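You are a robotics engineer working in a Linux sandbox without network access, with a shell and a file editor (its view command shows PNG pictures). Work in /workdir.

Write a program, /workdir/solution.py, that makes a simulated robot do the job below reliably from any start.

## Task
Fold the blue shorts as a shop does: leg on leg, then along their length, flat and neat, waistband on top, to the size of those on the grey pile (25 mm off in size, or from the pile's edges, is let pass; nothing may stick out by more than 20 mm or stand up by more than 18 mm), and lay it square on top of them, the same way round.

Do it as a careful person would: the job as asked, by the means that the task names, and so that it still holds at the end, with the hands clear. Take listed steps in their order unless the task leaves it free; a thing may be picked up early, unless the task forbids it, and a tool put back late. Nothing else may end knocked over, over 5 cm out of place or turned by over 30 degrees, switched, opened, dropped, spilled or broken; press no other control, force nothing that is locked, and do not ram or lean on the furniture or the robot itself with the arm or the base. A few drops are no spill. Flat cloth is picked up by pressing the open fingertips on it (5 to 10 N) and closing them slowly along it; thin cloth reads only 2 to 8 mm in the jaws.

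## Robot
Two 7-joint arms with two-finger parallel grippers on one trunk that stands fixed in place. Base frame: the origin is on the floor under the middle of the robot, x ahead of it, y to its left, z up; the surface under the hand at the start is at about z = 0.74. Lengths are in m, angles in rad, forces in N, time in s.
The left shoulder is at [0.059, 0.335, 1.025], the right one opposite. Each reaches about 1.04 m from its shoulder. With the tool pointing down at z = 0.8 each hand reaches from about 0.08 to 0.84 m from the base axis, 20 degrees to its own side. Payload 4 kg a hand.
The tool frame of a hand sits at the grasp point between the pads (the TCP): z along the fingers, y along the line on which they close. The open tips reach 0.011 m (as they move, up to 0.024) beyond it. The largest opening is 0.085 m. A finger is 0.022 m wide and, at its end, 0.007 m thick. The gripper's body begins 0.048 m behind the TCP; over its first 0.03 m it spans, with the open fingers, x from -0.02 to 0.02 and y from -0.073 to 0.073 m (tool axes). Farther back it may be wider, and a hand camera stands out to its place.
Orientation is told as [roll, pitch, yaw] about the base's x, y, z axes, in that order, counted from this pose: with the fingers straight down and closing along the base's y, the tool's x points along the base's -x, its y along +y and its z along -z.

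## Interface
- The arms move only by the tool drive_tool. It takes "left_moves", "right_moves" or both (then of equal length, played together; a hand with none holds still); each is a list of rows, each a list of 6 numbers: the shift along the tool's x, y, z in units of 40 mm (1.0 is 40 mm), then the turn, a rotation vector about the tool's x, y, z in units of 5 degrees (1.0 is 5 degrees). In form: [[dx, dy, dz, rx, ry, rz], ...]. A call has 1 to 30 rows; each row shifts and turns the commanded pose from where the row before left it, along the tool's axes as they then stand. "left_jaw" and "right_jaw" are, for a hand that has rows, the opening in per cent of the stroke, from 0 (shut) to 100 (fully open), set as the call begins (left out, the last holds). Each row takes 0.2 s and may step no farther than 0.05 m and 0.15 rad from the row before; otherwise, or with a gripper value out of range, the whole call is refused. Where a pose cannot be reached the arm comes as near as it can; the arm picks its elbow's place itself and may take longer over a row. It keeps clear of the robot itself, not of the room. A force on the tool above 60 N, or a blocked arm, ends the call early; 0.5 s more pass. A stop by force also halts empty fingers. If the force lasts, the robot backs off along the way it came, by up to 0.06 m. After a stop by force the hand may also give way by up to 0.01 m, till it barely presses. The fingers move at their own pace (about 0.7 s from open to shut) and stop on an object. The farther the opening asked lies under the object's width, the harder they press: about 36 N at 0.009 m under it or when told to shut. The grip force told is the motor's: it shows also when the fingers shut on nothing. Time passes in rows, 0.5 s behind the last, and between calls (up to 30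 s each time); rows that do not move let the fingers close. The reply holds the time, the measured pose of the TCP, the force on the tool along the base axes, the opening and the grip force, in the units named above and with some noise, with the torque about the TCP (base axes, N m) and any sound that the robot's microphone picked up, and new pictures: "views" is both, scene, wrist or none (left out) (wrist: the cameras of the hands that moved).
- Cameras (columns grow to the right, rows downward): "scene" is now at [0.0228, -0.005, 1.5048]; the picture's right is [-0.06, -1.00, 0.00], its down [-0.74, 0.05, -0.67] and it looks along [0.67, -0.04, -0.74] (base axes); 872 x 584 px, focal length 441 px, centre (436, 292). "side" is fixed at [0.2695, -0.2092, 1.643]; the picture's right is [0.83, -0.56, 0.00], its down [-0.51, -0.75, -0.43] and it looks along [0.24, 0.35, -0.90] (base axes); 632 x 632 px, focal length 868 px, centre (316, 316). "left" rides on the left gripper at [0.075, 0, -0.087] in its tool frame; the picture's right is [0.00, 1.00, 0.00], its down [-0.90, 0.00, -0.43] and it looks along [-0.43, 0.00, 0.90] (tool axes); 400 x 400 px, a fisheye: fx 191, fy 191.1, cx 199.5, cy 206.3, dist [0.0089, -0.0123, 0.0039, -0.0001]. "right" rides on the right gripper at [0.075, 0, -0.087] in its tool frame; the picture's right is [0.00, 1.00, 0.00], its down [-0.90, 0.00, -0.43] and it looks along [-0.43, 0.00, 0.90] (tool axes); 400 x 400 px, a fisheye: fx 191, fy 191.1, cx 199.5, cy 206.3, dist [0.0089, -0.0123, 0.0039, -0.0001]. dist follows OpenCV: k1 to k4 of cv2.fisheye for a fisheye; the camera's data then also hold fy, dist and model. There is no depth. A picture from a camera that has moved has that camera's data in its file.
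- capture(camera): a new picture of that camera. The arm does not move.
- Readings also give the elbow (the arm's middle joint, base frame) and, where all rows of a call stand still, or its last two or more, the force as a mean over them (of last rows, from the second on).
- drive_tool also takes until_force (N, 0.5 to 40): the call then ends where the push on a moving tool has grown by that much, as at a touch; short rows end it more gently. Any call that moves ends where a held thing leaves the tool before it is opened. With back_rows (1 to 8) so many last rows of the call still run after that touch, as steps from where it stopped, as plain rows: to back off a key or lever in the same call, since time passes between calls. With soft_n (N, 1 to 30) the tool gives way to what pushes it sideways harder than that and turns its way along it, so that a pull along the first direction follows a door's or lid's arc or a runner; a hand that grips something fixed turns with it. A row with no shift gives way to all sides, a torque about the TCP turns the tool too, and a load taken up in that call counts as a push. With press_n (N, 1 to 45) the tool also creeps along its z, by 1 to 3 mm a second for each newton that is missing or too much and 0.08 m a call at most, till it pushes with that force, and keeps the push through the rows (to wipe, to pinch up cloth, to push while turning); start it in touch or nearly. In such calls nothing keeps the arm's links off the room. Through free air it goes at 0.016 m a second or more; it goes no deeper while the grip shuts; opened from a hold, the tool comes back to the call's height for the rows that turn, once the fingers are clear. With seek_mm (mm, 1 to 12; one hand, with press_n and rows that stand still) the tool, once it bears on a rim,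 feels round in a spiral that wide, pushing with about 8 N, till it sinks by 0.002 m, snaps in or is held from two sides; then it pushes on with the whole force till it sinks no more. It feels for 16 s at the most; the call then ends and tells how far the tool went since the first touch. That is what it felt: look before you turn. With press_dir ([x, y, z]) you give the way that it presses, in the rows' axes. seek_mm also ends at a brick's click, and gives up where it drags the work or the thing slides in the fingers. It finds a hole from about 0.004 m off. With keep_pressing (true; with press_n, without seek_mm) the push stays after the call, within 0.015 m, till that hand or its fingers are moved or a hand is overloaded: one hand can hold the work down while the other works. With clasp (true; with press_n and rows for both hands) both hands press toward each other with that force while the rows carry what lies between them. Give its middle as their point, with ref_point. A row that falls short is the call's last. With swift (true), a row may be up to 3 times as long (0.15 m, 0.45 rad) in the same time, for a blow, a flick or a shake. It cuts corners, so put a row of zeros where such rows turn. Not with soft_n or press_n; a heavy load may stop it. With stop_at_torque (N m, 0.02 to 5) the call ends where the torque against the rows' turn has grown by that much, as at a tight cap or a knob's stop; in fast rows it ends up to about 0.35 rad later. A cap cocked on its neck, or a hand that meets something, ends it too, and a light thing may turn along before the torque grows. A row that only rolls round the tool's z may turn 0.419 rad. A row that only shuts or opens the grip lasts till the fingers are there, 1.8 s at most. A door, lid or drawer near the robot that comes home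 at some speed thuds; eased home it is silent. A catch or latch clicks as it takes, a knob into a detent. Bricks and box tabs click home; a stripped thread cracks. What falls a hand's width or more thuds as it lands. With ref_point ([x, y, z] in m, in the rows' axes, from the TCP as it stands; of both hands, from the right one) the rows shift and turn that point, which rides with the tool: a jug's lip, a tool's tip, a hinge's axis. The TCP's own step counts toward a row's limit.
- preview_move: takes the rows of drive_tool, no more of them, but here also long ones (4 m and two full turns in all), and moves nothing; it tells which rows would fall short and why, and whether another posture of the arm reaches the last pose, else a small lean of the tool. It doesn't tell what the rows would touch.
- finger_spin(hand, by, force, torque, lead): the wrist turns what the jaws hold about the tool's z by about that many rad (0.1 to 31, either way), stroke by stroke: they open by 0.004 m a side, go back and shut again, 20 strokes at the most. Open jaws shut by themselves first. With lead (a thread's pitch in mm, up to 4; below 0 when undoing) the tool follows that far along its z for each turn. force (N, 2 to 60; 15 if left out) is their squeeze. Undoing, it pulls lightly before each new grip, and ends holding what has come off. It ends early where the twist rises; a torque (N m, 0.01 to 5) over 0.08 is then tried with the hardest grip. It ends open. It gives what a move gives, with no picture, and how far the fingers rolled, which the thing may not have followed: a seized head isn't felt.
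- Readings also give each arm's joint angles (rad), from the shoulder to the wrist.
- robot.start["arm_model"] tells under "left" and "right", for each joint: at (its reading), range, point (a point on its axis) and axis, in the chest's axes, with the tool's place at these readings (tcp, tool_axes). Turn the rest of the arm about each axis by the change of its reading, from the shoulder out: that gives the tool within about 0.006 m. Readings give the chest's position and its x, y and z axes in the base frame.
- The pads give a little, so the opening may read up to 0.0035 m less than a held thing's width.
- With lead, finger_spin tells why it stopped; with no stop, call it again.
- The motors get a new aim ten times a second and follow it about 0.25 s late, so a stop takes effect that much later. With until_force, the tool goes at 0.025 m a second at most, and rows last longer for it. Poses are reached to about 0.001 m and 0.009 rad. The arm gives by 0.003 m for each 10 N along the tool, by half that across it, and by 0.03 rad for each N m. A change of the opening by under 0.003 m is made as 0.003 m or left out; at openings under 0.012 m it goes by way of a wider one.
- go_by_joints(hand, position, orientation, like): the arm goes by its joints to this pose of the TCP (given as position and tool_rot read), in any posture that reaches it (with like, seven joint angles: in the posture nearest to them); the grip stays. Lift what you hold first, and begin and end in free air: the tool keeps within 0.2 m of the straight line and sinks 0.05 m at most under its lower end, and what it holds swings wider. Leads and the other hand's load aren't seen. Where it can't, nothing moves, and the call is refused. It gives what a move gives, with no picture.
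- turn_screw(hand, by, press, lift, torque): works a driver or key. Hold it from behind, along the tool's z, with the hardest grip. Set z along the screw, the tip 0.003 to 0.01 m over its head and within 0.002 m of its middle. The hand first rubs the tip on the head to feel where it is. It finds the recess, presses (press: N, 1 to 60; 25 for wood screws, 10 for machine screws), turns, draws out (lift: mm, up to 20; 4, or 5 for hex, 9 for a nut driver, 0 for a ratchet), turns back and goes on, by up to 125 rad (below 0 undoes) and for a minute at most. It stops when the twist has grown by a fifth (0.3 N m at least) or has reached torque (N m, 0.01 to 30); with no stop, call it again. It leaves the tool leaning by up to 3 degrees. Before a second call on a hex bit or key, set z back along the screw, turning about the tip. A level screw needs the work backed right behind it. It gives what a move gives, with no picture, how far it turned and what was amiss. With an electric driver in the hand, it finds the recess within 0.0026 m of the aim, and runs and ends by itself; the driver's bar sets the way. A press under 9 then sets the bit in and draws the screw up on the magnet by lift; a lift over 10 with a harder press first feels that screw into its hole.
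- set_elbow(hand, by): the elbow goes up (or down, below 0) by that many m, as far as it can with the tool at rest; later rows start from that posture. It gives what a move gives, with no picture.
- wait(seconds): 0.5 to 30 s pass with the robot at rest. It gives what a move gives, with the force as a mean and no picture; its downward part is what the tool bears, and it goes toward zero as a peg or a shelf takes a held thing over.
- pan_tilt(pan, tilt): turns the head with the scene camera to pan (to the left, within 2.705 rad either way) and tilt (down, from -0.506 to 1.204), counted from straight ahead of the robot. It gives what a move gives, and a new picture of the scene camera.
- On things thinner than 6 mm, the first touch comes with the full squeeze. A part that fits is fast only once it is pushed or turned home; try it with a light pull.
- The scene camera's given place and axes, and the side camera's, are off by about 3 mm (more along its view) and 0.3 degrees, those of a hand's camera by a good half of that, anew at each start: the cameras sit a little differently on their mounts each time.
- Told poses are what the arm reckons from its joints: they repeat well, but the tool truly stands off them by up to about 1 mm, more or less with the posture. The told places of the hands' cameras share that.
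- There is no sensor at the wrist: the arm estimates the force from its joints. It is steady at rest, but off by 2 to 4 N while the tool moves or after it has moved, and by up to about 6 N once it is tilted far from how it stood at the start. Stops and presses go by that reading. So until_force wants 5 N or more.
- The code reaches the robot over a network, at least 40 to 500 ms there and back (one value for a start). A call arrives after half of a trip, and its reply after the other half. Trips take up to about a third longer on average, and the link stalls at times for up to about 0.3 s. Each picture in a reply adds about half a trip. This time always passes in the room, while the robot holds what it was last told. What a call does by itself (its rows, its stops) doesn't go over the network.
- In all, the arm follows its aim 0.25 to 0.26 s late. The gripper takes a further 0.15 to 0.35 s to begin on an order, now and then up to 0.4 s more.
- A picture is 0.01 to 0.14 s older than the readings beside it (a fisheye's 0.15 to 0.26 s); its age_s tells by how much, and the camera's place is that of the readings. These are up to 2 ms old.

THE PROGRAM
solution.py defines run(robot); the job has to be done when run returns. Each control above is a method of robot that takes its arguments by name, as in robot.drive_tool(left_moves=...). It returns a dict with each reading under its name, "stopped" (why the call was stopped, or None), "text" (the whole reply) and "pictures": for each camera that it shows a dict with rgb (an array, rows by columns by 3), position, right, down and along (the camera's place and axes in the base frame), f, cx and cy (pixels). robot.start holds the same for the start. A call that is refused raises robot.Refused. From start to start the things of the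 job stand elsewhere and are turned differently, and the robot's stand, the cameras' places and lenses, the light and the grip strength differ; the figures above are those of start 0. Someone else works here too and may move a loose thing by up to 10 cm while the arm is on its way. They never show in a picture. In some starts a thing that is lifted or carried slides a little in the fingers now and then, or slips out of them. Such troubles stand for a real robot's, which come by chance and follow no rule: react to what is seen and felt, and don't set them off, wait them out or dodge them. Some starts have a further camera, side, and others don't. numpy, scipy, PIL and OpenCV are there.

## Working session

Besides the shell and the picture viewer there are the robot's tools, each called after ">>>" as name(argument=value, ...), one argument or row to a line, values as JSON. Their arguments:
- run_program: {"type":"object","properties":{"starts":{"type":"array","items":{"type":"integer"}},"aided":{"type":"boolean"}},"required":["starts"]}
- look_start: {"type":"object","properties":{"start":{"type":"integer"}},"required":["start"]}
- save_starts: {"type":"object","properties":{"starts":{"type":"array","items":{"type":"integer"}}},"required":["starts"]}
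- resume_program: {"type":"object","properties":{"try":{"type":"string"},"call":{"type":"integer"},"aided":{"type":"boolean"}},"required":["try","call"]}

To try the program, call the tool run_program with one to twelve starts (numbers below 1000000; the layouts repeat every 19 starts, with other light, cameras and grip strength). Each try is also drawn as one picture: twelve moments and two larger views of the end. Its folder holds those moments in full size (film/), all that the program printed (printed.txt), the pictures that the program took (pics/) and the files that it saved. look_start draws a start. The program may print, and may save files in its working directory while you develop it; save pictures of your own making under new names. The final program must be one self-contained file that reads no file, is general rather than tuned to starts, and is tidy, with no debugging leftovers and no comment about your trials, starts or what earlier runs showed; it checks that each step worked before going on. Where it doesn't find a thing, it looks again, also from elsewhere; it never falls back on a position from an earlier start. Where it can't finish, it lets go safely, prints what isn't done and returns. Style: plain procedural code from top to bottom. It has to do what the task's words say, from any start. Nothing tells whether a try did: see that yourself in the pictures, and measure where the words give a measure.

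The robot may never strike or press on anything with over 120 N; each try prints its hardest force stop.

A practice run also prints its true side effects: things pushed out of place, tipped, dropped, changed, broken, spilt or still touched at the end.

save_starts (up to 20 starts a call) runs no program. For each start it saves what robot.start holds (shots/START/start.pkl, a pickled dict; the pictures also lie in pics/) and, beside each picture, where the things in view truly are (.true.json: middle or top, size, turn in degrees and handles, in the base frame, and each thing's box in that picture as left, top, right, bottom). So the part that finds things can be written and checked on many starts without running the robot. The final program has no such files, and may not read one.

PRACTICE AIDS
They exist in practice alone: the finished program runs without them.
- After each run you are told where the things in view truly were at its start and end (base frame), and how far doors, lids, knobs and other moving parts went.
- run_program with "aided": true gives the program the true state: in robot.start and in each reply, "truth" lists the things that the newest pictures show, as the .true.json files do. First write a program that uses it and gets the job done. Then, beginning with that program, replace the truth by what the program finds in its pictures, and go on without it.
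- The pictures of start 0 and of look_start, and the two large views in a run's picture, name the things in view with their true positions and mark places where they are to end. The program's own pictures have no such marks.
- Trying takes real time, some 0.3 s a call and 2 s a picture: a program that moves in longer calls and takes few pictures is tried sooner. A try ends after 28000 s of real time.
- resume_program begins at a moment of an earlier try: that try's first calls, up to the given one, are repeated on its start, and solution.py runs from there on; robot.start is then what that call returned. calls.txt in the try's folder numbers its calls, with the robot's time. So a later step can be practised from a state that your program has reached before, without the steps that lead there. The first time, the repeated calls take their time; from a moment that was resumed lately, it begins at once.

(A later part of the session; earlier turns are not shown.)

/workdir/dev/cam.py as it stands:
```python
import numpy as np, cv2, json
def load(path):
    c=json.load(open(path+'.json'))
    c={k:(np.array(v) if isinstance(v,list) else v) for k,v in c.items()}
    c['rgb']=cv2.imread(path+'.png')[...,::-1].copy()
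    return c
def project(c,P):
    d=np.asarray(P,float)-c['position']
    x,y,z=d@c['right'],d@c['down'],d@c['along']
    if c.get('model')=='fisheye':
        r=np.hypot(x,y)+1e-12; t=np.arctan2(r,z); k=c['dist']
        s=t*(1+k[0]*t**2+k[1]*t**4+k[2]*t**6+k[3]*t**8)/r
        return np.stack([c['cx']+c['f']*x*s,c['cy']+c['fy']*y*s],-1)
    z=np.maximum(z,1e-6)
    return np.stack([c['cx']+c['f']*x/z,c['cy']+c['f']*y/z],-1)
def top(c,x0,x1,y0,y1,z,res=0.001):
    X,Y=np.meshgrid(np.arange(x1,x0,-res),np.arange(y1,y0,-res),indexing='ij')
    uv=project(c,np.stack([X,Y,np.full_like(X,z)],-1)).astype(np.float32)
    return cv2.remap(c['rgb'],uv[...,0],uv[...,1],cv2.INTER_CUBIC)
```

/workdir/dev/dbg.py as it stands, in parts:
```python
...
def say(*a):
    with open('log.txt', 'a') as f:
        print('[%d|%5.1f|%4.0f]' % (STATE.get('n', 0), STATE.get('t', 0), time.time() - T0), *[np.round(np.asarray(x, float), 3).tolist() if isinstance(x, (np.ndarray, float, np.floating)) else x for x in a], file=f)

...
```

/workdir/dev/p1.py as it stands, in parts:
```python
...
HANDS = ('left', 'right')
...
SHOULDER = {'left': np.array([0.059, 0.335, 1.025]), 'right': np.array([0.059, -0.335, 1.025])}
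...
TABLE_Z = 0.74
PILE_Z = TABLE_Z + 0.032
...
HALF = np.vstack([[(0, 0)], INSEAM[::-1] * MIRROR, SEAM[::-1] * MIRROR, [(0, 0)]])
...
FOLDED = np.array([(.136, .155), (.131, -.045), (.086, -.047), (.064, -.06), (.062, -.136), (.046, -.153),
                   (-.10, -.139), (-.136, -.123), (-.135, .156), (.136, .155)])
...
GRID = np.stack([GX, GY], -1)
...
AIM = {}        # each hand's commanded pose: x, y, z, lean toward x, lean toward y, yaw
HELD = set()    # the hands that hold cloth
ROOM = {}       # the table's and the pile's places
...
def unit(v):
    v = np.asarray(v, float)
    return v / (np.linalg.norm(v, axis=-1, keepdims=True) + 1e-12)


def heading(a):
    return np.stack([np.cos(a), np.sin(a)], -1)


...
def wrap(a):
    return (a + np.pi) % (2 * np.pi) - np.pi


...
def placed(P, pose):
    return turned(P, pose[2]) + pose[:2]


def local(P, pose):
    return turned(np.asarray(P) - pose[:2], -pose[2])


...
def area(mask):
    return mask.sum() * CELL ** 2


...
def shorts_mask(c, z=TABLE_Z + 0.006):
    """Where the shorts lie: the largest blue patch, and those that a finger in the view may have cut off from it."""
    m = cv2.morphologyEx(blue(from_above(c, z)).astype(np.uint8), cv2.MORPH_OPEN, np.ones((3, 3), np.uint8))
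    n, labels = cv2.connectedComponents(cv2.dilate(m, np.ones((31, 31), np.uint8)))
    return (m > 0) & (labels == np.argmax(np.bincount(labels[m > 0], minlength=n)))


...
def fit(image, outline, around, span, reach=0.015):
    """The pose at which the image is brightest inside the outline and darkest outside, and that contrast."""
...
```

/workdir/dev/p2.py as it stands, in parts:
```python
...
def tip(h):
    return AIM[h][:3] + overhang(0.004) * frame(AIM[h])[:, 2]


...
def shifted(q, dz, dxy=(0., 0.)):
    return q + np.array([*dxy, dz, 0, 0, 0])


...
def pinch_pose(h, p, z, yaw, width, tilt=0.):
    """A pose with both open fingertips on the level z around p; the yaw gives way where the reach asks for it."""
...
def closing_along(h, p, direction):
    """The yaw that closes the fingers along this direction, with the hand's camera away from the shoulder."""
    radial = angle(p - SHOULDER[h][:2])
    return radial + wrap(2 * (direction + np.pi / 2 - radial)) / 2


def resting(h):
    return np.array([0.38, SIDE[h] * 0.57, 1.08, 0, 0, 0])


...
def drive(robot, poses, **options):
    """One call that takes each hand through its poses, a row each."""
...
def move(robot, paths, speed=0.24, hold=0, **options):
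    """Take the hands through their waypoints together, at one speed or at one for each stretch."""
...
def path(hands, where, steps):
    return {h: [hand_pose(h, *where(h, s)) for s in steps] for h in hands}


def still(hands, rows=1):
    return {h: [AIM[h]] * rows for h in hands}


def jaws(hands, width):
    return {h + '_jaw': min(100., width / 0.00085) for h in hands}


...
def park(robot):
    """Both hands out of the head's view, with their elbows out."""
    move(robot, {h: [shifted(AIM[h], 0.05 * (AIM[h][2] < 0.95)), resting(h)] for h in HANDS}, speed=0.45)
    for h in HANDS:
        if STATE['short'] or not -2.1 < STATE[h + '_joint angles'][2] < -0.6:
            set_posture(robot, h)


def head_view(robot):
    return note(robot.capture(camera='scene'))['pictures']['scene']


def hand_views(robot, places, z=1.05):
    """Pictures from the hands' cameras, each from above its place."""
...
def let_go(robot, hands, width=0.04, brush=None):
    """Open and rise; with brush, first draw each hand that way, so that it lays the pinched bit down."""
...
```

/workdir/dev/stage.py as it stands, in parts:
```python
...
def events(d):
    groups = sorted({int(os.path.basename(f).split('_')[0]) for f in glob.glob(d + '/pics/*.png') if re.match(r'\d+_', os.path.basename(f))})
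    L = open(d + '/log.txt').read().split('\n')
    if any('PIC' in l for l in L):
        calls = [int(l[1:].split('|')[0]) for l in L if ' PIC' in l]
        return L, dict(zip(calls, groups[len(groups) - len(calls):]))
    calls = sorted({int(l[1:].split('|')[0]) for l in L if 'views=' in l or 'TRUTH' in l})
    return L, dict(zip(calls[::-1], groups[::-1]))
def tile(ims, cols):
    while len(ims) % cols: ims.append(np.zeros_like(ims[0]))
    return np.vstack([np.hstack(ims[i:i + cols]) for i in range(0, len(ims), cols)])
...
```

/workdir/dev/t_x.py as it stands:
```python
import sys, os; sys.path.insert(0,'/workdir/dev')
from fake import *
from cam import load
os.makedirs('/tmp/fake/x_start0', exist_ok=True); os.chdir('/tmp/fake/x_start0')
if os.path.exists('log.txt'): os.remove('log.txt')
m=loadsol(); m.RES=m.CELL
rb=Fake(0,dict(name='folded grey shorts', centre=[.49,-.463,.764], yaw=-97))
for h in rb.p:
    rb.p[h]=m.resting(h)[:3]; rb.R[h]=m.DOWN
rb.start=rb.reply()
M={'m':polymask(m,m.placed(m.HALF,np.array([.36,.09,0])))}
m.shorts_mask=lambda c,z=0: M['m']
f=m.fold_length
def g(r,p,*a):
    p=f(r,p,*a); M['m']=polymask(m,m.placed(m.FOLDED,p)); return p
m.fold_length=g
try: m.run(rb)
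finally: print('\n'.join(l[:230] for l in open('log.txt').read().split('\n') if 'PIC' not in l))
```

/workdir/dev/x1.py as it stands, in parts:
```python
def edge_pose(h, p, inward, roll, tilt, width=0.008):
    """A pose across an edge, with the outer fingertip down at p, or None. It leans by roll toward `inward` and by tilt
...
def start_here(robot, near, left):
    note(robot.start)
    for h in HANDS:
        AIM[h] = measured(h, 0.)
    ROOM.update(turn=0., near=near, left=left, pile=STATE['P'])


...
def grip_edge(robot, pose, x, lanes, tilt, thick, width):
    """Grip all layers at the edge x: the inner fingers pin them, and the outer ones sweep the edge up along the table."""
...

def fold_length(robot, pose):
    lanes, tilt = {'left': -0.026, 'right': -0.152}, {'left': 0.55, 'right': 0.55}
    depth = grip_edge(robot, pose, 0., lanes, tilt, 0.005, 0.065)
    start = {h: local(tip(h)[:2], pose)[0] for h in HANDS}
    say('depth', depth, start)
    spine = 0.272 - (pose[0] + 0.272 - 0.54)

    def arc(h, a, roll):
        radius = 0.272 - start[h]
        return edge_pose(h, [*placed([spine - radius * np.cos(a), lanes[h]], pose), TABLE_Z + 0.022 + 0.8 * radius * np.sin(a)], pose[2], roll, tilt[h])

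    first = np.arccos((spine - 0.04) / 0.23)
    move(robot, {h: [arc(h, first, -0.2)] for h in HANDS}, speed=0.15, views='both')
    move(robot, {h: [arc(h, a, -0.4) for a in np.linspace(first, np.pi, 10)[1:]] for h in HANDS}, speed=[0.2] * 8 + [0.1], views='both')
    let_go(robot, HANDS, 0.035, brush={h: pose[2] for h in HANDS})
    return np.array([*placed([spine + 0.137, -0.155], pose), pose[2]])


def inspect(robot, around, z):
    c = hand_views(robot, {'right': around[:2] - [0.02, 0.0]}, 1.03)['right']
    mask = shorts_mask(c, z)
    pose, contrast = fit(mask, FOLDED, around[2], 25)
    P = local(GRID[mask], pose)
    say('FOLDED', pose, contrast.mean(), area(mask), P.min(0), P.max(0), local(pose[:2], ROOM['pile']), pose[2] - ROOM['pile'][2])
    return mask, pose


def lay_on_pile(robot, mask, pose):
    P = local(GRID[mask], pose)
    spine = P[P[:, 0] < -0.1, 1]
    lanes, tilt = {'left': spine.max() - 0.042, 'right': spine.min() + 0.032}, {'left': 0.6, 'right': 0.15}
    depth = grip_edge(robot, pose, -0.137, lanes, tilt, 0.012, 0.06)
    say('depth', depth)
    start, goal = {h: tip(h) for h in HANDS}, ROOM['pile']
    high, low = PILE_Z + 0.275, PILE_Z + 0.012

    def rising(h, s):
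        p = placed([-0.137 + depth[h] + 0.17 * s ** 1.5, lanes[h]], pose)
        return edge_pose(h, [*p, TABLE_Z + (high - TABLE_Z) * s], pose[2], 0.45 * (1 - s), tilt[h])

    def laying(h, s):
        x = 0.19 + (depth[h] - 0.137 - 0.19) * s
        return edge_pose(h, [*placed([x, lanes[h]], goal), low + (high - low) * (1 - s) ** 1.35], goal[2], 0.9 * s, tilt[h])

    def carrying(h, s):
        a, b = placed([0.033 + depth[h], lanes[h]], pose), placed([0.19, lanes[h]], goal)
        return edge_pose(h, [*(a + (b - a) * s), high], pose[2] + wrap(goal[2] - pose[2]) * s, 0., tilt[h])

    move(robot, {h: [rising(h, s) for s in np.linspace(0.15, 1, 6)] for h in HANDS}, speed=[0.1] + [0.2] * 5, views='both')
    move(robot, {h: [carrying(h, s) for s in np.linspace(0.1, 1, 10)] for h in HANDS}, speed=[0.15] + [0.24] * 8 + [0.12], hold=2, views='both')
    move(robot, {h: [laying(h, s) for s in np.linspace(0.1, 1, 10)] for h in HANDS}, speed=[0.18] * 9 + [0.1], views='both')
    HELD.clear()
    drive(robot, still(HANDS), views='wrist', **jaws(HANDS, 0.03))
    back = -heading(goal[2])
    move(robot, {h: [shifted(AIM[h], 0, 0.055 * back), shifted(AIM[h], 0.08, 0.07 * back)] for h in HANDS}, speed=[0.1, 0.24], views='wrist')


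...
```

View /workdir/runs/015_start0/film.png

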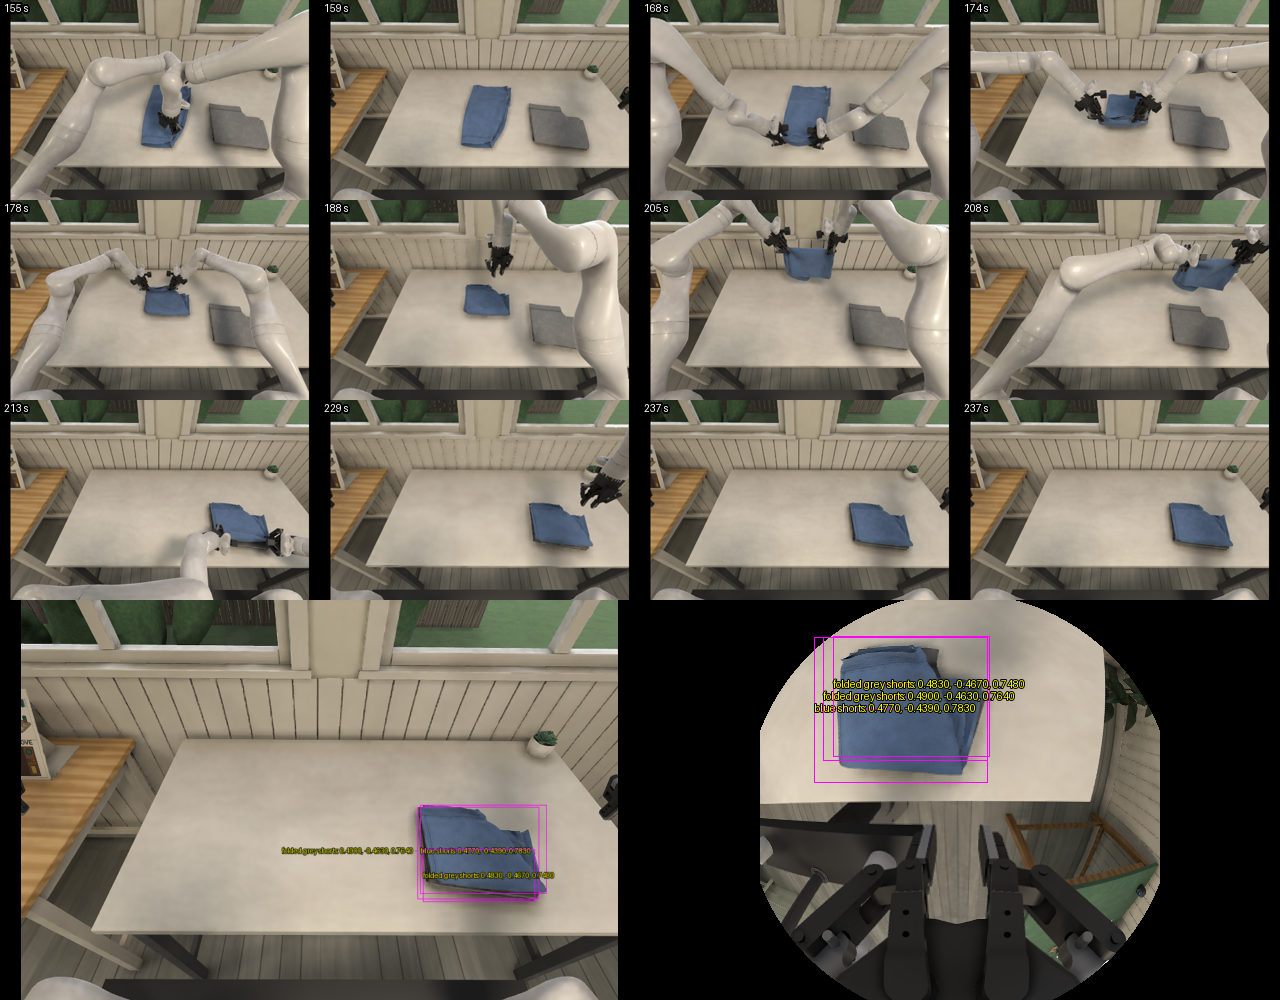

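```bash
cd /workdir; python3 - <<'E'
s=open('dev/x1.py').read()
a=s.index('def fold_length'); b=s.index('def inspect'); c=s.index('def lay_on_pile')
new=s[:a]+'''def hem_at(mask, pose):
    P = local(GRID[mask], pose)
    return np.percentile(P[abs(P[:, 1] + 0.1) < 0.04, 0], 99.5)


def fold_length(robot, mask, pose):
    lanes, tilt = {'left': -0.026, 'right': -0.152}, {'left': 0.55, 'right': 0.55}
    depth = grip_edge(robot, pose, 0., lanes, tilt, 0.005, 0.065)
    start = {h: local(tip(h)[:2], pose)[0] for h in HANDS}
    say('depth', depth, start)
    reply = move(robot, {h: [edge_pose(h, [*placed([0.04, lanes[h]], pose), TABLE_Z + 0.21], pose[2], -0.2, tilt[h])] for h in HANDS}, speed=0.15, views='scene')
    drawn = hem_at(mask, pose) - hem_at(shorts_mask(reply['pictures']['scene']), pose)
    say('drawn', drawn)
    spine = 0.286 - drawn

    def arc(h, s):
        end = spine + 0.278 - start[h]
        a = 1.3 + (np.pi - 1.3) * s
        x = 0.04 + (end - 0.04) * (np.cos(1.3) - np.cos(a)) / (np.cos(1.3) + 1)
        return edge_pose(h, [*placed([x, lanes[h]], pose), TABLE_Z + 0.022 + 0.185 * np.sin(a)], pose[2], -0.4, tilt[h])

    move(robot, {h: [arc(h, s) for s in np.linspace(0.1, 1, 10)] for h in HANDS}, speed=[0.2] * 9 + [0.1], views='scene')
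    let_go(robot, HANDS, 0.035, brush={h: pose[2] for h in HANDS})
    return np.array([*placed([spine + 0.137, -0.155], pose), pose[2]])


def inspect(robot, around, z):
    c = hand_views(robot, {'right': around[:2] + 0.07 * unit(around[:2] - SHOULDER['right'][:2])}, 1.03)['right']
    mask = shorts_mask(c, z)
    pose, contrast = fit(mask, FOLDED, around[2], 25)
    P = local(GRID[mask], pose)
    say('FOLDED', pose, contrast.mean(), area(mask), P.min(0), P.max(0), local(pose[:2], ROOM['pile']), pose[2] - ROOM['pile'][2])
    return mask, pose


def lay_on_pile(robot, mask, pose):
    lanes, tilt = {'right': 0.018}, {'right': 0.}
    depth = grip_edge(robot, pose, -0.137, lanes, tilt, 0.012, 0.06)
    say('depth', depth)
    goal = ROOM['pile']
    high, low = PILE_Z + 0.285, PILE_Z + 0.012

    def rising(h, s):
        p = placed([-0.137 + depth[h] + 0.17 * s ** 1.5, lanes[h]], pose)
        return edge_pose(h, [*p, TABLE_Z + (high - TABLE_Z) * s], pose[2], 0.45 * (1 - s), tilt[h])

    def laying(h, s):
        x = 0.19 + (depth[h] - 0.137 - 0.19) * s
        return edge_pose(h, [*placed([x, lanes[h]], goal), low + (high - low) * (1 - s) ** 1.35], goal[2], 0.9 * s, tilt[h])

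    def carrying(h, s):
        a, b = placed([0.033 + depth[h], lanes[h]], pose), placed([0.19, lanes[h]], goal)
        return edge_pose(h, [*(a + (b - a) * s), high], pose[2] + wrap(goal[2] - pose[2]) * s, 0., tilt[h])

    move(robot, {h: [rising(h, s) for s in np.linspace(0.15, 0.5, 3)] for h in lanes}, speed=[0.1] + [0.2] * 2, views='scene')
    move(robot, {h: [rising(h, s) for s in np.linspace(0.66, 1, 3)] for h in lanes}, speed=0.2, views='scene')
    move(robot, {h: [carrying(h, s) for s in np.linspace(0.1, 1, 10)] for h in lanes}, speed=[0.15] + [0.24] * 8 + [0.12], hold=2, views='scene')
    move(robot, {h: [laying(h, s) for s in np.linspace(0.1, 1, 10)] for h in lanes}, speed=[0.18] * 9 + [0.1], views='both')
    HELD.clear()
    drive(robot, still(lanes), **jaws(lanes, 0.03))
    back = -heading(goal[2])
    move(robot, {h: [shifted(AIM[h], 0, 0.055 * back), shifted(AIM[h], 0.08, 0.07 * back)] for h in lanes}, speed=[0.1, 0.24], views='both')


def side_look(robot, p):
    q = np.array([p[0], p[1] + 0.21, 0.835, 0, -1.0, np.pi / 2])
    move(robot, {'left': [shifted(q, 0.1), q]}, speed=0.4, hold=1, views='wrist', left_jaw=100)
    return q


def pat(robot, pose, p, direction, width, force):
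    at = placed(p, pose)
    q = pinch_pose('right', at, PILE_Z + 0.022, closing_along('right', at, pose[2] + direction), width)
    move(robot, {'right': [shifted(q, 0.05), q]}, speed=[0.4, 0.15], **jaws(['right'], width))
    drive(robot, still(['right'], 3), press_n=force, views='wrist')
    move(robot, {'right': [shifted(AIM['right'], 0.07)], 'left': [AIM['left']]}, views='wrist')


def run(robot):
    start_here(robot, 0.26, 0.56)
    mask = shorts_mask(robot.start['pictures']['scene'])
    pose, contrast = fit(mask, HALF, 0, 20)
    say('HALF', pose, contrast.mean())
    pose = fold_length(robot, mask, pose)
    move(robot, {'left': [resting('left')]}, speed=0.45)
    mask, pose = inspect(robot, pose, TABLE_Z + 0.012)
    lay_on_pile(robot, mask, pose)
    mask, pose = inspect(robot, ROOM['pile'], PILE_Z + 0.012)
    side_look(robot, ROOM['pile'][:2] + [0, 0.1])
    for p in ((-0.115, 0.105), (-0.115, 0.01), (-0.115, -0.085)):
        pat(robot, pose, p, np.pi / 2, 0.04, 12)
    pat(robot, pose, (-0.04, 0.135), 0, 0.04, 12)
    pat(robot, pose, (0.02, -0.125), 0, 0.04, 12)
    inspect(robot, ROOM['pile'], PILE_Z + 0.012)
    move(robot, {'left': [shifted(AIM['left'], 0.1)]})
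    park(robot)
    head_view(robot)
'''
open('dev/x2.py','w').write(new)
E
cat dev/dbg.py dev/p1.py dev/p2.py dev/x2.py > solution.py
sed -i 's/def g(r,p,\*a):/def g(r,*a):/; s/p=f(r,p,\*a)/p=f(r,*a)/' dev/t_x.py; python3 dev/t_x.py | cut -c1-200
```

```text
[0|  0.0|   0] HALF [0.36, 0.09, -0.001] 0.995
   CLOSE 0.147 {'l': [0.38, 0.07, 0.85], 'r': [0.38, -0.07, 0.85]}
[1|  2.6|   0]   drive 9 views=wrist left_ja=76 right_j=76 swift=True  ('l', [0.384, 0.073, 0.848, 0.062, -0.55, -1.591], [0, 0, 0], 0.065, [-1.2, -1.3, 0.0]) ('r', [0.384, -0.071, 0.848, 0.063, 0.55,
[1|  2.6|   0] edge 0.0 {'left': np.float64(0.00028061682354361186), 'right': np.float64(0.0004088120255927515)}
   CLOSE 0.147 {'l': [0.38, 0.07, 0.77], 'r': [0.38, -0.07, 0.77]}
[2|  4.0|   0]   drive 3   ('l', [0.384, 0.073, 0.765, 0.062, -0.55, -1.591], [0, 0, 0], 0.065, [-1.2, -1.3, 0.0]) ('r', [0.384, -0.071, 0.765, 0.063, 0.55, 1.589], [0, 0, 0], 0.065, [-1.2, -1.3, 0.0]
   CLOSE 0.147 {'l': [0.38, 0.07, 0.77], 'r': [0.38, -0.07, 0.77]}
[3|  5.2|   0]   drive 2 press_n=6 views=wrist  ('l', [0.384, 0.073, 0.765, 0.062, -0.55, -1.591], [0, 0, 0], 0.065, [-1.2, -1.3, 0.0]) ('r', [0.384, -0.071, 0.765, 0.063, 0.55, 1.589], [0, 0, 0], 0.0
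   CLOSE 0.147 {'l': [0.39, 0.08, 0.77], 'r': [0.39, -0.07, 0.77]}
[4|  6.4|   0]   drive 2 press_n=6 views=wrist left_ja=57 right_j=57  ('l', [0.389, 0.075, 0.766, 0.08, -0.551, -1.597], [0, 0, 0], np.float64(0.04875), [-1.2, -1.3, 0.0]) ('r', [0.389, -0.073, 0.766,
   CLOSE 0.150 {'l': [0.39, 0.08, 0.77], 'r': [0.39, -0.07, 0.77]}
[5|  7.6|   0]   drive 2 press_n=6 views=wrist left_ja=38 right_j=38  ('l', [0.394, 0.076, 0.768, 0.113, -0.551, -1.608], [0, 0, 0], np.float64(0.0325), [-1.2, -1.3, 0.0]) ('r', [0.394, -0.074, 0.768,
   CLOSE 0.153 {'l': [0.4, 0.08, 0.77], 'r': [0.4, -0.07, 0.77]}
[6|  8.8|   0]   drive 2 press_n=6 views=wrist left_ja=19 right_j=19  ('l', [0.398, 0.077, 0.769, 0.192, -0.554, -1.633], [0, 0, 0], np.float64(0.01625), [-1.2, -1.3, 0.0]) ('r', [0.398, -0.074, 0.769
   CLOSE 0.154 {'l': [0.4, 0.08, 0.77], 'r': [0.4, -0.07, 0.77]}
[7| 10.0|   0]   drive 2 press_n=6 views=wrist left_ja=0 right_j=0  ('l', [0.401, 0.077, 0.768, 0.219, -0.555, -1.641], [0, 0, 0], 0.004, [-1.2, -1.3, 0.0]) ('r', [0.4, -0.074, 0.768, 0.22, 0.555, 1.6
[7| 10.0|   0] depth {'left': np.float64(0.04549649831527426), 'right': np.float64(0.04549649831527424)} {'left': np.float64(0.045777115138817874), 'right': np.float64(0.04590531034086699)}
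   CLOSE 0.154 {'l': [0.41, 0.08, 0.98], 'r': [0.41, -0.07, 0.98]}
[8| 12.2|   0]   drive 7 views=scene  ('l', [0.408, 0.077, 0.978, -0.18, -0.553, -1.515], [0, 0, 0], 0.004, [-1.2, -1.3, 0.0]) ('r', [0.408, -0.074, 0.978, -0.179, 0.554, 1.513], [0, 0, 0], 0.004, [-1
[8| 12.2|   0] drawn 0.0
   CLOSE 0.148 {'l': [0.87, 0.08, 0.79], 'r': [0.87, -0.07, 0.79]}
[9| 16.4|   0]   drive 17 views=scene  ('l', [0.872, 0.076, 0.79, 0.446, -0.572, -1.716], [0, 0, 0], 0.004, [-1.2, -1.3, 0.0]) ('r', [0.871, -0.075, 0.79, 0.447, 0.571, 1.714], [0, 0, 0], 0.004, [-1.2
   CLOSE 0.154 {'l': [0.87, 0.08, 0.79], 'r': [0.87, -0.07, 0.79]}
[10| 17.4|   0]   drive 1 left_ja=41 right_j=41  ('l', [0.872, 0.076, 0.79, 0.446, -0.572, -1.716], [0, 0, 0], 0.035, [-1.2, -1.3, 0.0]) ('r', [0.871, -0.075, 0.79, 0.447, 0.571, 1.714], [0, 0, 0], 0.
   CLOSE 0.154 {'l': [0.9, 0.1, 0.87], 'r': [0.9, -0.1, 0.87]}
[11| 19.2|   0]   drive 5   ('l', [0.9, 0.097, 0.87, 0.446, -0.572, -1.716], [0, 0, 0], 0.035, [-1.2, -1.3, 0.0]) ('r', [0.9, -0.096, 0.87, 0.447, 0.571, 1.714], [0, 0, 0], 0.035, [-1.2, -1.3, 0.0])
[12| 22.0|   0]   drive 10 swift=True  ('l', [0.38, 0.57, 1.08, 0.0, 0.0, 0.0], [0, 0, 0], 0.035, [-1.2, -1.3, 0.0])
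[13| 24.4|   0]   drive 8 views=wrist swift=True  ('r', [0.781, -0.066, 1.051, 0.45, 0.168, 0.357], [0, 0, 0], 0.035, [-1.2, -1.3, 0.0])
[13| 24.4|   1] FOLDED [0.782, -0.065, -0.001] 0.996 0.075 [-0.136, -0.153] [0.135, 0.155] [0.242, 0.43] 0.121
[14| 26.6|   1]   drive 7 views=wrist right_j=71 swift=True  ('r', [0.665, -0.047, 0.85, 0.179, -0.0, 1.57], [0, 0, 0], 0.06, [-1.2, -1.3, 0.0])
[14| 26.6|   1] edge -0.137 {'right': np.float64(-0.1363974171211484)}
[15| 28.0|   1]   drive 3   ('r', [0.665, -0.047, 0.767, 0.179, -0.0, 1.57], [0, 0, 0], 0.06, [-1.2, -1.3, 0.0])
[16| 29.2|   1]   drive 2 press_n=6 views=wrist  ('r', [0.665, -0.047, 0.767, 0.179, -0.0, 1.57], [0, 0, 0], 0.06, [-1.2, -1.3, 0.0])
[17| 30.4|   1]   drive 2 press_n=6 views=wrist right_j=53  ('r', [0.669, -0.047, 0.768, 0.231, -0.0, 1.57], [0, 0, 0], np.float64(0.045), [-1.2, -1.3, 0.0])
[18| 31.6|   1]   drive 2 press_n=6 views=wrist right_j=35  ('r', [0.671, -0.047, 0.769, 0.324, -0.0, 1.57], [0, 0, 0], np.float64(0.03), [-1.2, -1.3, 0.0])
[19| 32.8|   1]   drive 2 press_n=6 views=wrist right_j=18  ('r', [0.672, -0.047, 0.769, 0.45, -0.001, 1.57], [0, 0, 0], np.float64(0.015), [-1.2, -1.3, 0.0])
[20| 34.0|   1]   drive 2 press_n=6 views=wrist right_j=0  ('r', [0.672, -0.047, 0.769, 0.45, -0.001, 1.57], [0, 0, 0], 0.004, [-1.2, -1.3, 0.0])
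[20| 34.0|   1] depth {'right': np.float64(0.03680402392115155)}
[21| 36.0|   1]   drive 6 views=scene  ('r', [0.74, -0.047, 0.925, 0.275, -0.0, 1.57], [0, 0, 0], 0.004, [-1.2, -1.3, 0.0])
[22| 37.8|   1]   drive 5 views=scene  ('r', [0.839, -0.047, 1.082, 0.75, -0.001, 1.57], [0, 0, 0], 0.004, [-1.2, -1.3, 0.0])
[23| 41.2|   1]   drive 13 views=scene  ('r', [0.681, -0.468, 1.083, 0.149, -0.018, 1.449], [0, 0, 0], 0.004, [-1.2, -1.3, 0.0])
[24| 44.6|   1]   drive 13 views=both  ('r', [0.392, -0.433, 0.81, 0.199, -0.024, 1.449], [0, 0, 0], 0.004, [-1.2, -1.3, 0.0])
[25| 45.6|   1]   drive 1 right_j=35  ('r', [0.392, -0.433, 0.81, 0.199, -0.024, 1.449], [0, 0, 0], 0.03, [-1.2, -1.3, 0.0])
[26| 47.4|   1]   drive 5 views=both  ('r', [0.322, -0.424, 0.89, 0.199, -0.024, 1.449], [0, 0, 0], 0.03, [-1.2, -1.3, 0.0])
[27| 50.0|   1]   drive 9 views=wrist swift=True  ('r', [0.5, -0.466, 1.054, 0.0, 0.0, -0.289], [0, 0, 0], 0.03, [-1.2, -1.3, 0.0])
[27| 50.0|   1] FOLDED [0.782, -0.065, -0.001] 0.996 0.075 [-0.136, -0.153] [0.135, 0.156] [0.242, 0.43] 0.121
[28| 53.4|   1]   drive 13 views=wrist left_ja=100 swift=True  ('l', [0.49, -0.153, 0.835, 0.0, -1.0, 1.571], [0, 0, 0], 0.08499999999999999, [-1.2, -1.3, 0.0])
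   CLOSE 0.155 {'l': [0.49, -0.15, 0.84], 'r': [0.67, 0.04, 0.82]}
[29| 56.0|   1]   drive 9 right_j=47 swift=True  ('r', [0.671, 0.04, 0.818, 0.12, -0.0, -0.001], [0, 0, 0], 0.04, [-1.2, -1.3, 0.0])
   CLOSE 0.163 {'l': [0.49, -0.15, 0.84], 'r': [0.67, 0.04, 0.82]}
[30| 57.4|   1]   drive 3 press_n=12 views=wrist  ('r', [0.671, 0.04, 0.818, 0.12, -0.0, -0.001], [0, 0, 0], 0.04, [-1.2, -1.3, 0.0])
   CLOSE 0.163 {'l': [0.49, -0.15, 0.84], 'r': [0.67, 0.04, 0.89]}
[31| 58.6|   1]   drive 2 views=wrist  ('r', [0.671, 0.04, 0.888, 0.12, -0.0, -0.001], [0, 0, 0], 0.04, [-1.2, -1.3, 0.0]) ('l', [0.49, -0.153, 0.835, 0.0, -1.0, 1.571], [0, 0, 0], 0.08499999999999999
[32| 60.0|   1]   drive 3 right_j=47 swift=True  ('r', [0.667, -0.055, 0.816, 0.0, -0.0, -0.001], [0, 0, 0], 0.04, [-1.2, -1.3, 0.0])
[33| 61.4|   1]   drive 3 press_n=12 views=wrist  ('r', [0.667, -0.055, 0.816, 0.0, -0.0, -0.001], [0, 0, 0], 0.04, [-1.2, -1.3, 0.0])
[34| 62.6|   1]   drive 2 views=wrist  ('r', [0.667, -0.055, 0.886, 0.0, -0.0, -0.001], [0, 0, 0], 0.04, [-1.2, -1.3, 0.0]) ('l', [0.49, -0.153, 0.835, 0.0, -1.0, 1.571], [0, 0, 0], 0.0849999999999999
[35| 64.0|   1]   drive 3 right_j=47 swift=True  ('r', [0.667, -0.15, 0.816, 0.0, -0.0, -0.001], [0, 0, 0], 0.04, [-1.2, -1.3, 0.0])
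[36| 65.4|   1]   drive 3 press_n=12 views=wrist  ('r', [0.667, -0.15, 0.816, -0.0, 0.0, -0.001], [0, 0, 0], 0.04, [-1.2, -1.3, 0.0])
[37| 66.6|   1]   drive 2 views=wrist  ('r', [0.667, -0.15, 0.886, -0.0, 0.0, -0.001], [0, 0, 0], 0.04, [-1.2, -1.3, 0.0]) ('l', [0.49, -0.153, 0.835, 0.0, -1.0, 1.571], [0, 0, 0], 0.08499999999999999
[38| 69.6|   1]   drive 11 right_j=47 swift=True  ('r', [0.742, 0.065, 0.819, 0.067, 0.636, 1.466], [0, 0, 0], 0.04, [-1.2, -1.3, 0.0])
[39| 71.0|   1]   drive 3 press_n=12 views=wrist  ('r', [0.742, 0.065, 0.819, 0.067, 0.636, 1.466], [0, 0, 0], 0.04, [-1.2, -1.3, 0.0])
[40| 72.2|   1]   drive 2 views=wrist  ('r', [0.742, 0.065, 0.889, 0.067, 0.636, 1.466], [0, 0, 0], 0.04, [-1.2, -1.3, 0.0]) ('l', [0.49, -0.153, 0.835, 0.0, -1.0, 1.571], [0, 0, 0], 0.084999999999999
[41| 74.0|   1]   drive 5 right_j=47 swift=True  ('r', [0.802, -0.193, 0.819, 0.153, 0.539, 1.294], [0, 0, 0], 0.04, [-1.2, -1.3, 0.0])
[42| 75.4|   1]   drive 3 press_n=12 views=wrist  ('r', [0.802, -0.193, 0.819, 0.153, 0.539, 1.294], [0, 0, 0], 0.04, [-1.2, -1.3, 0.0])
[43| 76.6|   1]   drive 2 views=wrist  ('r', [0.802, -0.193, 0.889, 0.153, 0.539, 1.294], [0, 0, 0], 0.04, [-1.2, -1.3, 0.0]) ('l', [0.49, -0.153, 0.835, 0.0, -1.0, 1.571], [0, 0, 0], 0.08499999999999
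[44| 79.2|   1]   drive 9 views=wrist swift=True  ('r', [0.5, -0.466, 1.054, 0.0, 0.0, -0.289], [0, 0, 0], 0.04, [-1.2, -1.3, 0.0])
[44| 79.2|   1] FOLDED [0.782, -0.065, -0.001] 0.996 0.075 [-0.136, -0.153] [0.135, 0.156] [0.242, 0.43] 0.121
[45| 80.6|   1]   drive 3   ('l', [0.49, -0.153, 0.935, 0.0, -1.0, 1.571], [0, 0, 0], 0.08499999999999999, [-1.2, -1.3, 0.0])
[46| 83.6|   1]   drive 11 swift=True  ('l', [0.38, 0.57, 1.08, 0.0, 0.0, 0.0], [0, 0, 0], 0.08499999999999999, [-1.2, -1.3, 0.0]) ('r', [0.38, -0.57, 1.08, 0.0, 0.0, 0.0], [0, 0, 0], 0.04, [-1.2, -1.
```

>>> resume_program(
  try="009_start0",
  call=60,
  aided=true,
)

```text
start 0: the program ran to its end; ended at 258 s after 48 calls; force stops 0; side effects: none; picture: runs/016_start0/film.png
truly, at the start (base frame, m): blue shorts middle [0.492, -0.053, 0.769], its own corners (two of the hem, then the upper outer ends) [[0.429, 0.019, 0.748], [0.402, -0.095, 0.741], [0.562, -0.084, 0.742], [0.478, 0.045, 0.745]], the middle of its top edge [0.581, 0.02, 0.742], 20% lying open; folded grey shorts middle [0.49, -0.463, 0.764], turned -97.0 degrees; folded grey shorts middle [0.483, -0.467, 0.748], turned -100.0 degrees
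truly, at the end (base frame, m): blue shorts middle [0.498, -0.449, 0.789], its own corners (two of the hem, then the upper outer ends) [[0.542, -0.547, 0.78], [0.534, -0.465, 0.774], [0.617, -0.533, 0.787], [0.638, -0.51, 0.775]], the middle of its top edge [0.648, -0.372, 0.784], 25% lying open; folded grey shorts middle [0.49, -0.463, 0.764], turned -97.0 degrees; folded grey shorts middle [0.483, -0.467, 0.748], turned -100.0 degrees
```

```bash
cd /workdir; grep -v PIC runs/016_start0/log.txt | cut -c1-200 | grep -E "TRUTH|drawn|FOLDED|depth" | cut -c1-130; PX=400 COLS=4 python3 dev/seq.py 016_start0 scene 1 50
```

```text
[0|158.8|  10]    TRUTH 0.777 0.47 [[0.789, -0.185, 0.755], [0.809, -0.224, 0.742], [0.365, -0.056, 0.76], [0.38, -0.064, 0.758]] 
[1|161.8|  14]    TRUTH 0.777 0.47 [[0.789, -0.185, 0.755], [0.809, -0.224, 0.742], [0.365, -0.056, 0.76], [0.38, -0.064, 0.758]] 
[3|164.5|  34]    TRUTH 0.777 0.47 [[0.789, -0.185, 0.755], [0.809, -0.224, 0.742], [0.366, -0.057, 0.761], [0.38, -0.064, 0.757]]
[4|165.7|  48]    TRUTH 0.776 0.47 [[0.789, -0.184, 0.754], [0.809, -0.224, 0.742], [0.37, -0.057, 0.764], [0.381, -0.064, 0.76]] 
[5|167.4|  71]    TRUTH 0.776 0.46 [[0.79, -0.181, 0.754], [0.809, -0.224, 0.742], [0.376, -0.056, 0.767], [0.384, -0.063, 0.765]]
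[6|169.4|  95]    TRUTH 0.779 0.45 [[0.79, -0.181, 0.754], [0.809, -0.224, 0.742], [0.387, -0.057, 0.772], [0.391, -0.063, 0.769]]
[7|171.5| 118]    TRUTH 0.78 0.45 [[0.79, -0.181, 0.754], [0.809, -0.224, 0.742], [0.394, -0.056, 0.773], [0.397, -0.063, 0.768]] 
[7|171.5| 118] depth {'left': np.float64(0.047174764890376926), 'right': np.float64(0.046686608528428666)} {'left': np.float64(0.0
[8|175.1| 155]    TRUTH 0.989 0.33 [[0.685, -0.145, 0.754], [0.708, -0.186, 0.742], [0.413, -0.058, 0.981], [0.413, -0.064, 0.975]
[8|175.1| 155] drawn 0.124
[9|178.8| 194]    TRUTH 0.797 0.27 [[0.692, -0.149, 0.756], [0.709, -0.187, 0.742], [0.77, -0.062, 0.791], [0.772, -0.068, 0.785]]
[13|189.5| 264]    TRUTH 0.781 0.31 [[0.691, -0.149, 0.756], [0.709, -0.187, 0.742], [0.816, -0.074, 0.755], [0.815, -0.07, 0.753]
[13|189.5| 264] FOLDED [0.676, -0.059, -0.07] 0.696 0.067 [-0.143, -0.127] [0.143, 0.157] [0.135, 0.424] 0.052
[14|191.8| 267]    TRUTH 0.781 0.31 [[0.691, -0.149, 0.756], [0.709, -0.187, 0.742], [0.816, -0.074, 0.755], [0.815, -0.07, 0.753]
[16|194.2| 277]    TRUTH 0.781 0.31 [[0.691, -0.149, 0.756], [0.709, -0.187, 0.742], [0.816, -0.074, 0.755], [0.815, -0.07, 0.753]
[17|195.8| 286]    TRUTH 0.781 0.3 [[0.691, -0.149, 0.756], [0.709, -0.187, 0.742], [0.816, -0.074, 0.755], [0.815, -0.07, 0.753]]
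[18|197.5| 296]    TRUTH 0.781 0.3 [[0.692, -0.15, 0.756], [0.71, -0.188, 0.742], [0.816, -0.074, 0.755], [0.816, -0.071, 0.753]] 
[19|199.1| 306]    TRUTH 0.781 0.3 [[0.697, -0.152, 0.756], [0.713, -0.19, 0.742], [0.818, -0.074, 0.755], [0.817, -0.07, 0.753]] 
[20|200.7| 317]    TRUTH 0.781 0.29 [[0.697, -0.152, 0.756], [0.713, -0.19, 0.742], [0.818, -0.074, 0.755], [0.817, -0.07, 0.753]]
[20|200.7| 317] depth {'right': np.float64(0.03909474805705389)}
[21|202.7| 335]    TRUTH 0.927 0.2 [[0.642, -0.12, 0.755], [0.623, -0.148, 0.741], [0.808, -0.076, 0.755], [0.807, -0.072, 0.753]]
[22|204.8| 350]    TRUTH 1.087 0.11 [[0.727, -0.092, 0.885], [0.689, -0.06, 0.854], [0.804, -0.101, 0.823], [0.792, -0.088, 0.816]
[23|208.2| 381]    TRUTH 1.086 0.11 [[0.658, -0.513, 0.882], [0.617, -0.478, 0.857], [0.74, -0.524, 0.818], [0.727, -0.511, 0.811]
[24|211.8| 417]    TRUTH 0.822 0.24 [[0.542, -0.544, 0.785], [0.534, -0.465, 0.774], [0.634, -0.525, 0.781], [0.638, -0.511, 0.772
[26|215.5| 447]    TRUTH 0.822 0.25 [[0.542, -0.546, 0.781], [0.534, -0.465, 0.774], [0.617, -0.533, 0.787], [0.638, -0.51, 0.775]
[27|218.3| 453]    TRUTH 0.822 0.25 [[0.542, -0.546, 0.781], [0.534, -0.465, 0.774], [0.617, -0.533, 0.787], [0.638, -0.51, 0.775]
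[27|218.3| 453] FOLDED [0.506, -0.493, -0.143] 0.525 0.058 [-0.148, -0.086] [0.144, 0.158] [0.02, -0.027] -0.02
[28|221.8| 457]    TRUTH 0.822 0.25 [[0.542, -0.546, 0.781], [0.534, -0.465, 0.774], [0.617, -0.533, 0.787], [0.638, -0.51, 0.775]
[30|225.0| 473]    TRUTH 0.822 0.25 [[0.542, -0.546, 0.781], [0.534, -0.465, 0.774], [0.617, -0.532, 0.787], [0.638, -0.51, 0.776]
[31|226.1| 483]    TRUTH 0.822 0.25 [[0.542, -0.546, 0.781], [0.534, -0.465, 0.774], [0.617, -0.533, 0.787], [0.638, -0.51, 0.775]
[33|228.9| 499]    TRUTH 0.821 0.25 [[0.542, -0.547, 0.78], [0.534, -0.465, 0.774], [0.617, -0.533, 0.787], [0.638, -0.51, 0.775]]
[34|230.1| 509]    TRUTH 0.821 0.25 [[0.542, -0.546, 0.78], [0.534, -0.465, 0.774], [0.617, -0.533, 0.787], [0.638, -0.51, 0.775]]
[36|232.8| 524]    TRUTH 0.819 0.25 [[0.542, -0.547, 0.78], [0.534, -0.465, 0.774], [0.617, -0.533, 0.787], [0.638, -0.51, 0.775]]
[37|234.0| 533]    TRUTH 0.819 0.25 [[0.542, -0.547, 0.78], [0.534, -0.465, 0.774], [0.617, -0.533, 0.787], [0.638, -0.51, 0.775]]
[39|237.8| 548]    TRUTH 0.819 0.25 [[0.542, -0.547, 0.78], [0.534, -0.465, 0.775], [0.617, -0.532, 0.787], [0.638, -0.51, 0.775]]
[40|239.0| 558]    TRUTH 0.819 0.25 [[0.542, -0.547, 0.78], [0.534, -0.465, 0.774], [0.617, -0.533, 0.787], [0.638, -0.51, 0.775]]
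[42|244.0| 564]    TRUTH 0.819 0.25 [[0.542, -0.547, 0.78], [0.534, -0.465, 0.774], [0.617, -0.533, 0.787], [0.638, -0.51, 0.775]]
[43|245.1| 566]    TRUTH 0.819 0.25 [[0.542, -0.547, 0.78], [0.534, -0.465, 0.774], [0.617, -0.533, 0.787], [0.638, -0.51, 0.775]]
[44|247.3| 568]    TRUTH 0.819 0.25 [[0.542, -0.547, 0.78], [0.534, -0.465, 0.774], [0.617, -0.533, 0.787], [0.638, -0.51, 0.775]]
[44|247.3| 569] FOLDED [0.506, -0.489, -0.143] 0.536 0.058 [-0.148, -0.089] [0.143, 0.158] [0.019, -0.024] -0.021
[48|257.6| 579]    TRUTH 0.819 0.25 [[0.542, -0.547, 0.78], [0.534, -0.465, 0.774], [0.617, -0.533, 0.787], [0.638, -0.51, 0.775]]
```

View /workdir/dev/v.png

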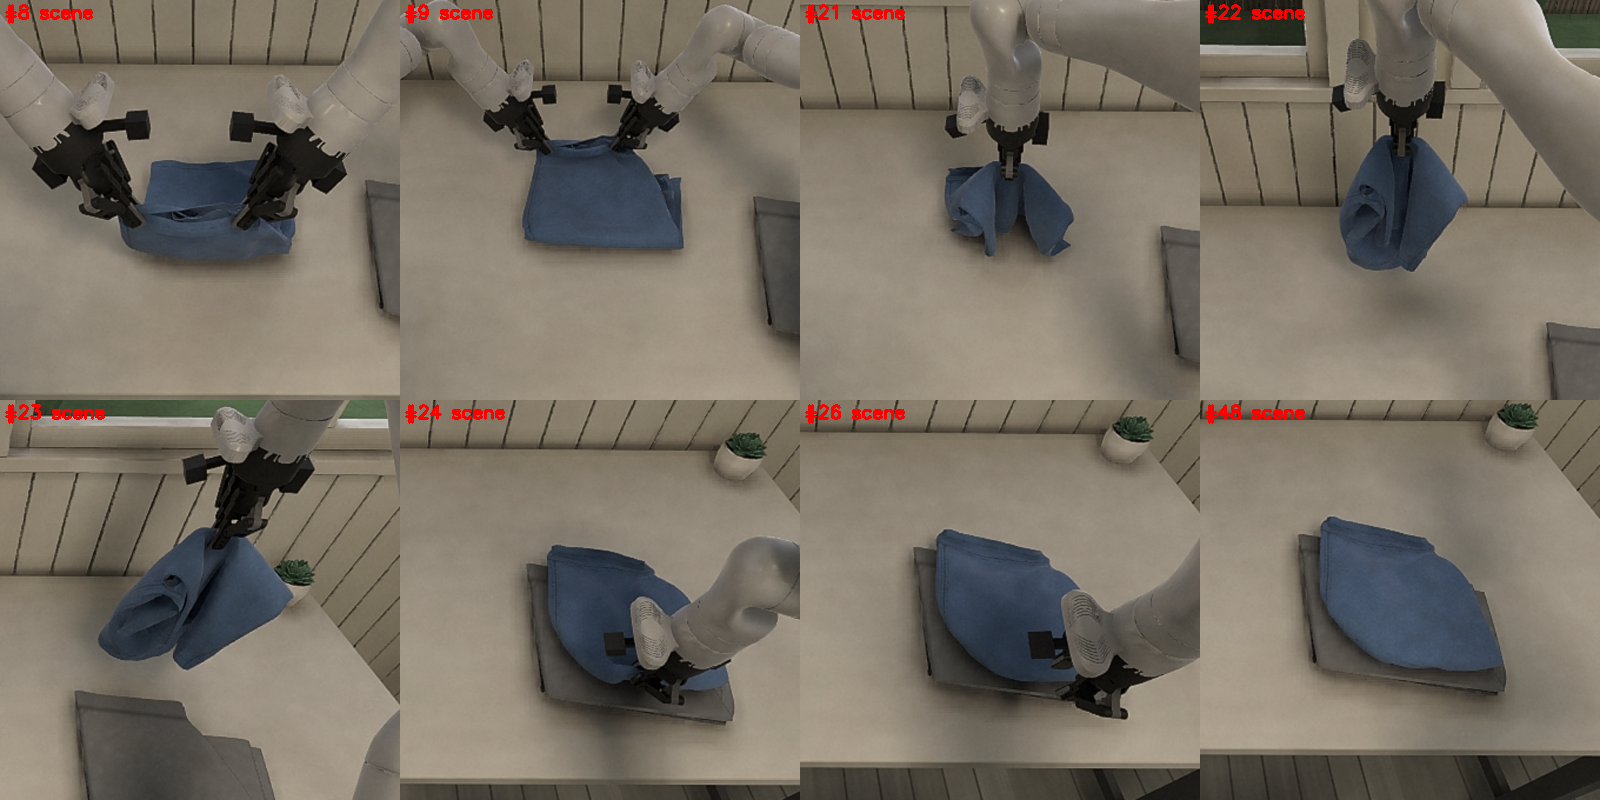

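```bash
cd /workdir; python3 - <<'E'
import cv2, numpy as np, sys
sys.path.insert(0,'dev')
from stage import events, tile
ims=[]
def add(d,n,c,rot=False):
    L,ev=events('runs/'+d); im=cv2.imread('runs/%s/pics/%03d_%s.png'%(d,ev[n],c))
    if rot: im=im[::-1,::-1]
    im=cv2.resize(im,(660,660),interpolation=cv2.INTER_CUBIC); im=np.clip(im*1.3,0,255).astype(np.uint8).copy()
    cv2.putText(im,'%s #%d %s'%(d,n,c),(4,18),0,0.6,(0,0,255),2); ims.append(im)
add('016_start0',28,'left',True); add('016_start0',13,'right'); add('015_start0',25,'left'); add('015_start0',25,'right'); add('015_start0',27,'right'); add('015_start0',14,'left')
cv2.imwrite('dev/v.png',tile(ims,3))
E
```

```text
(no output)
```

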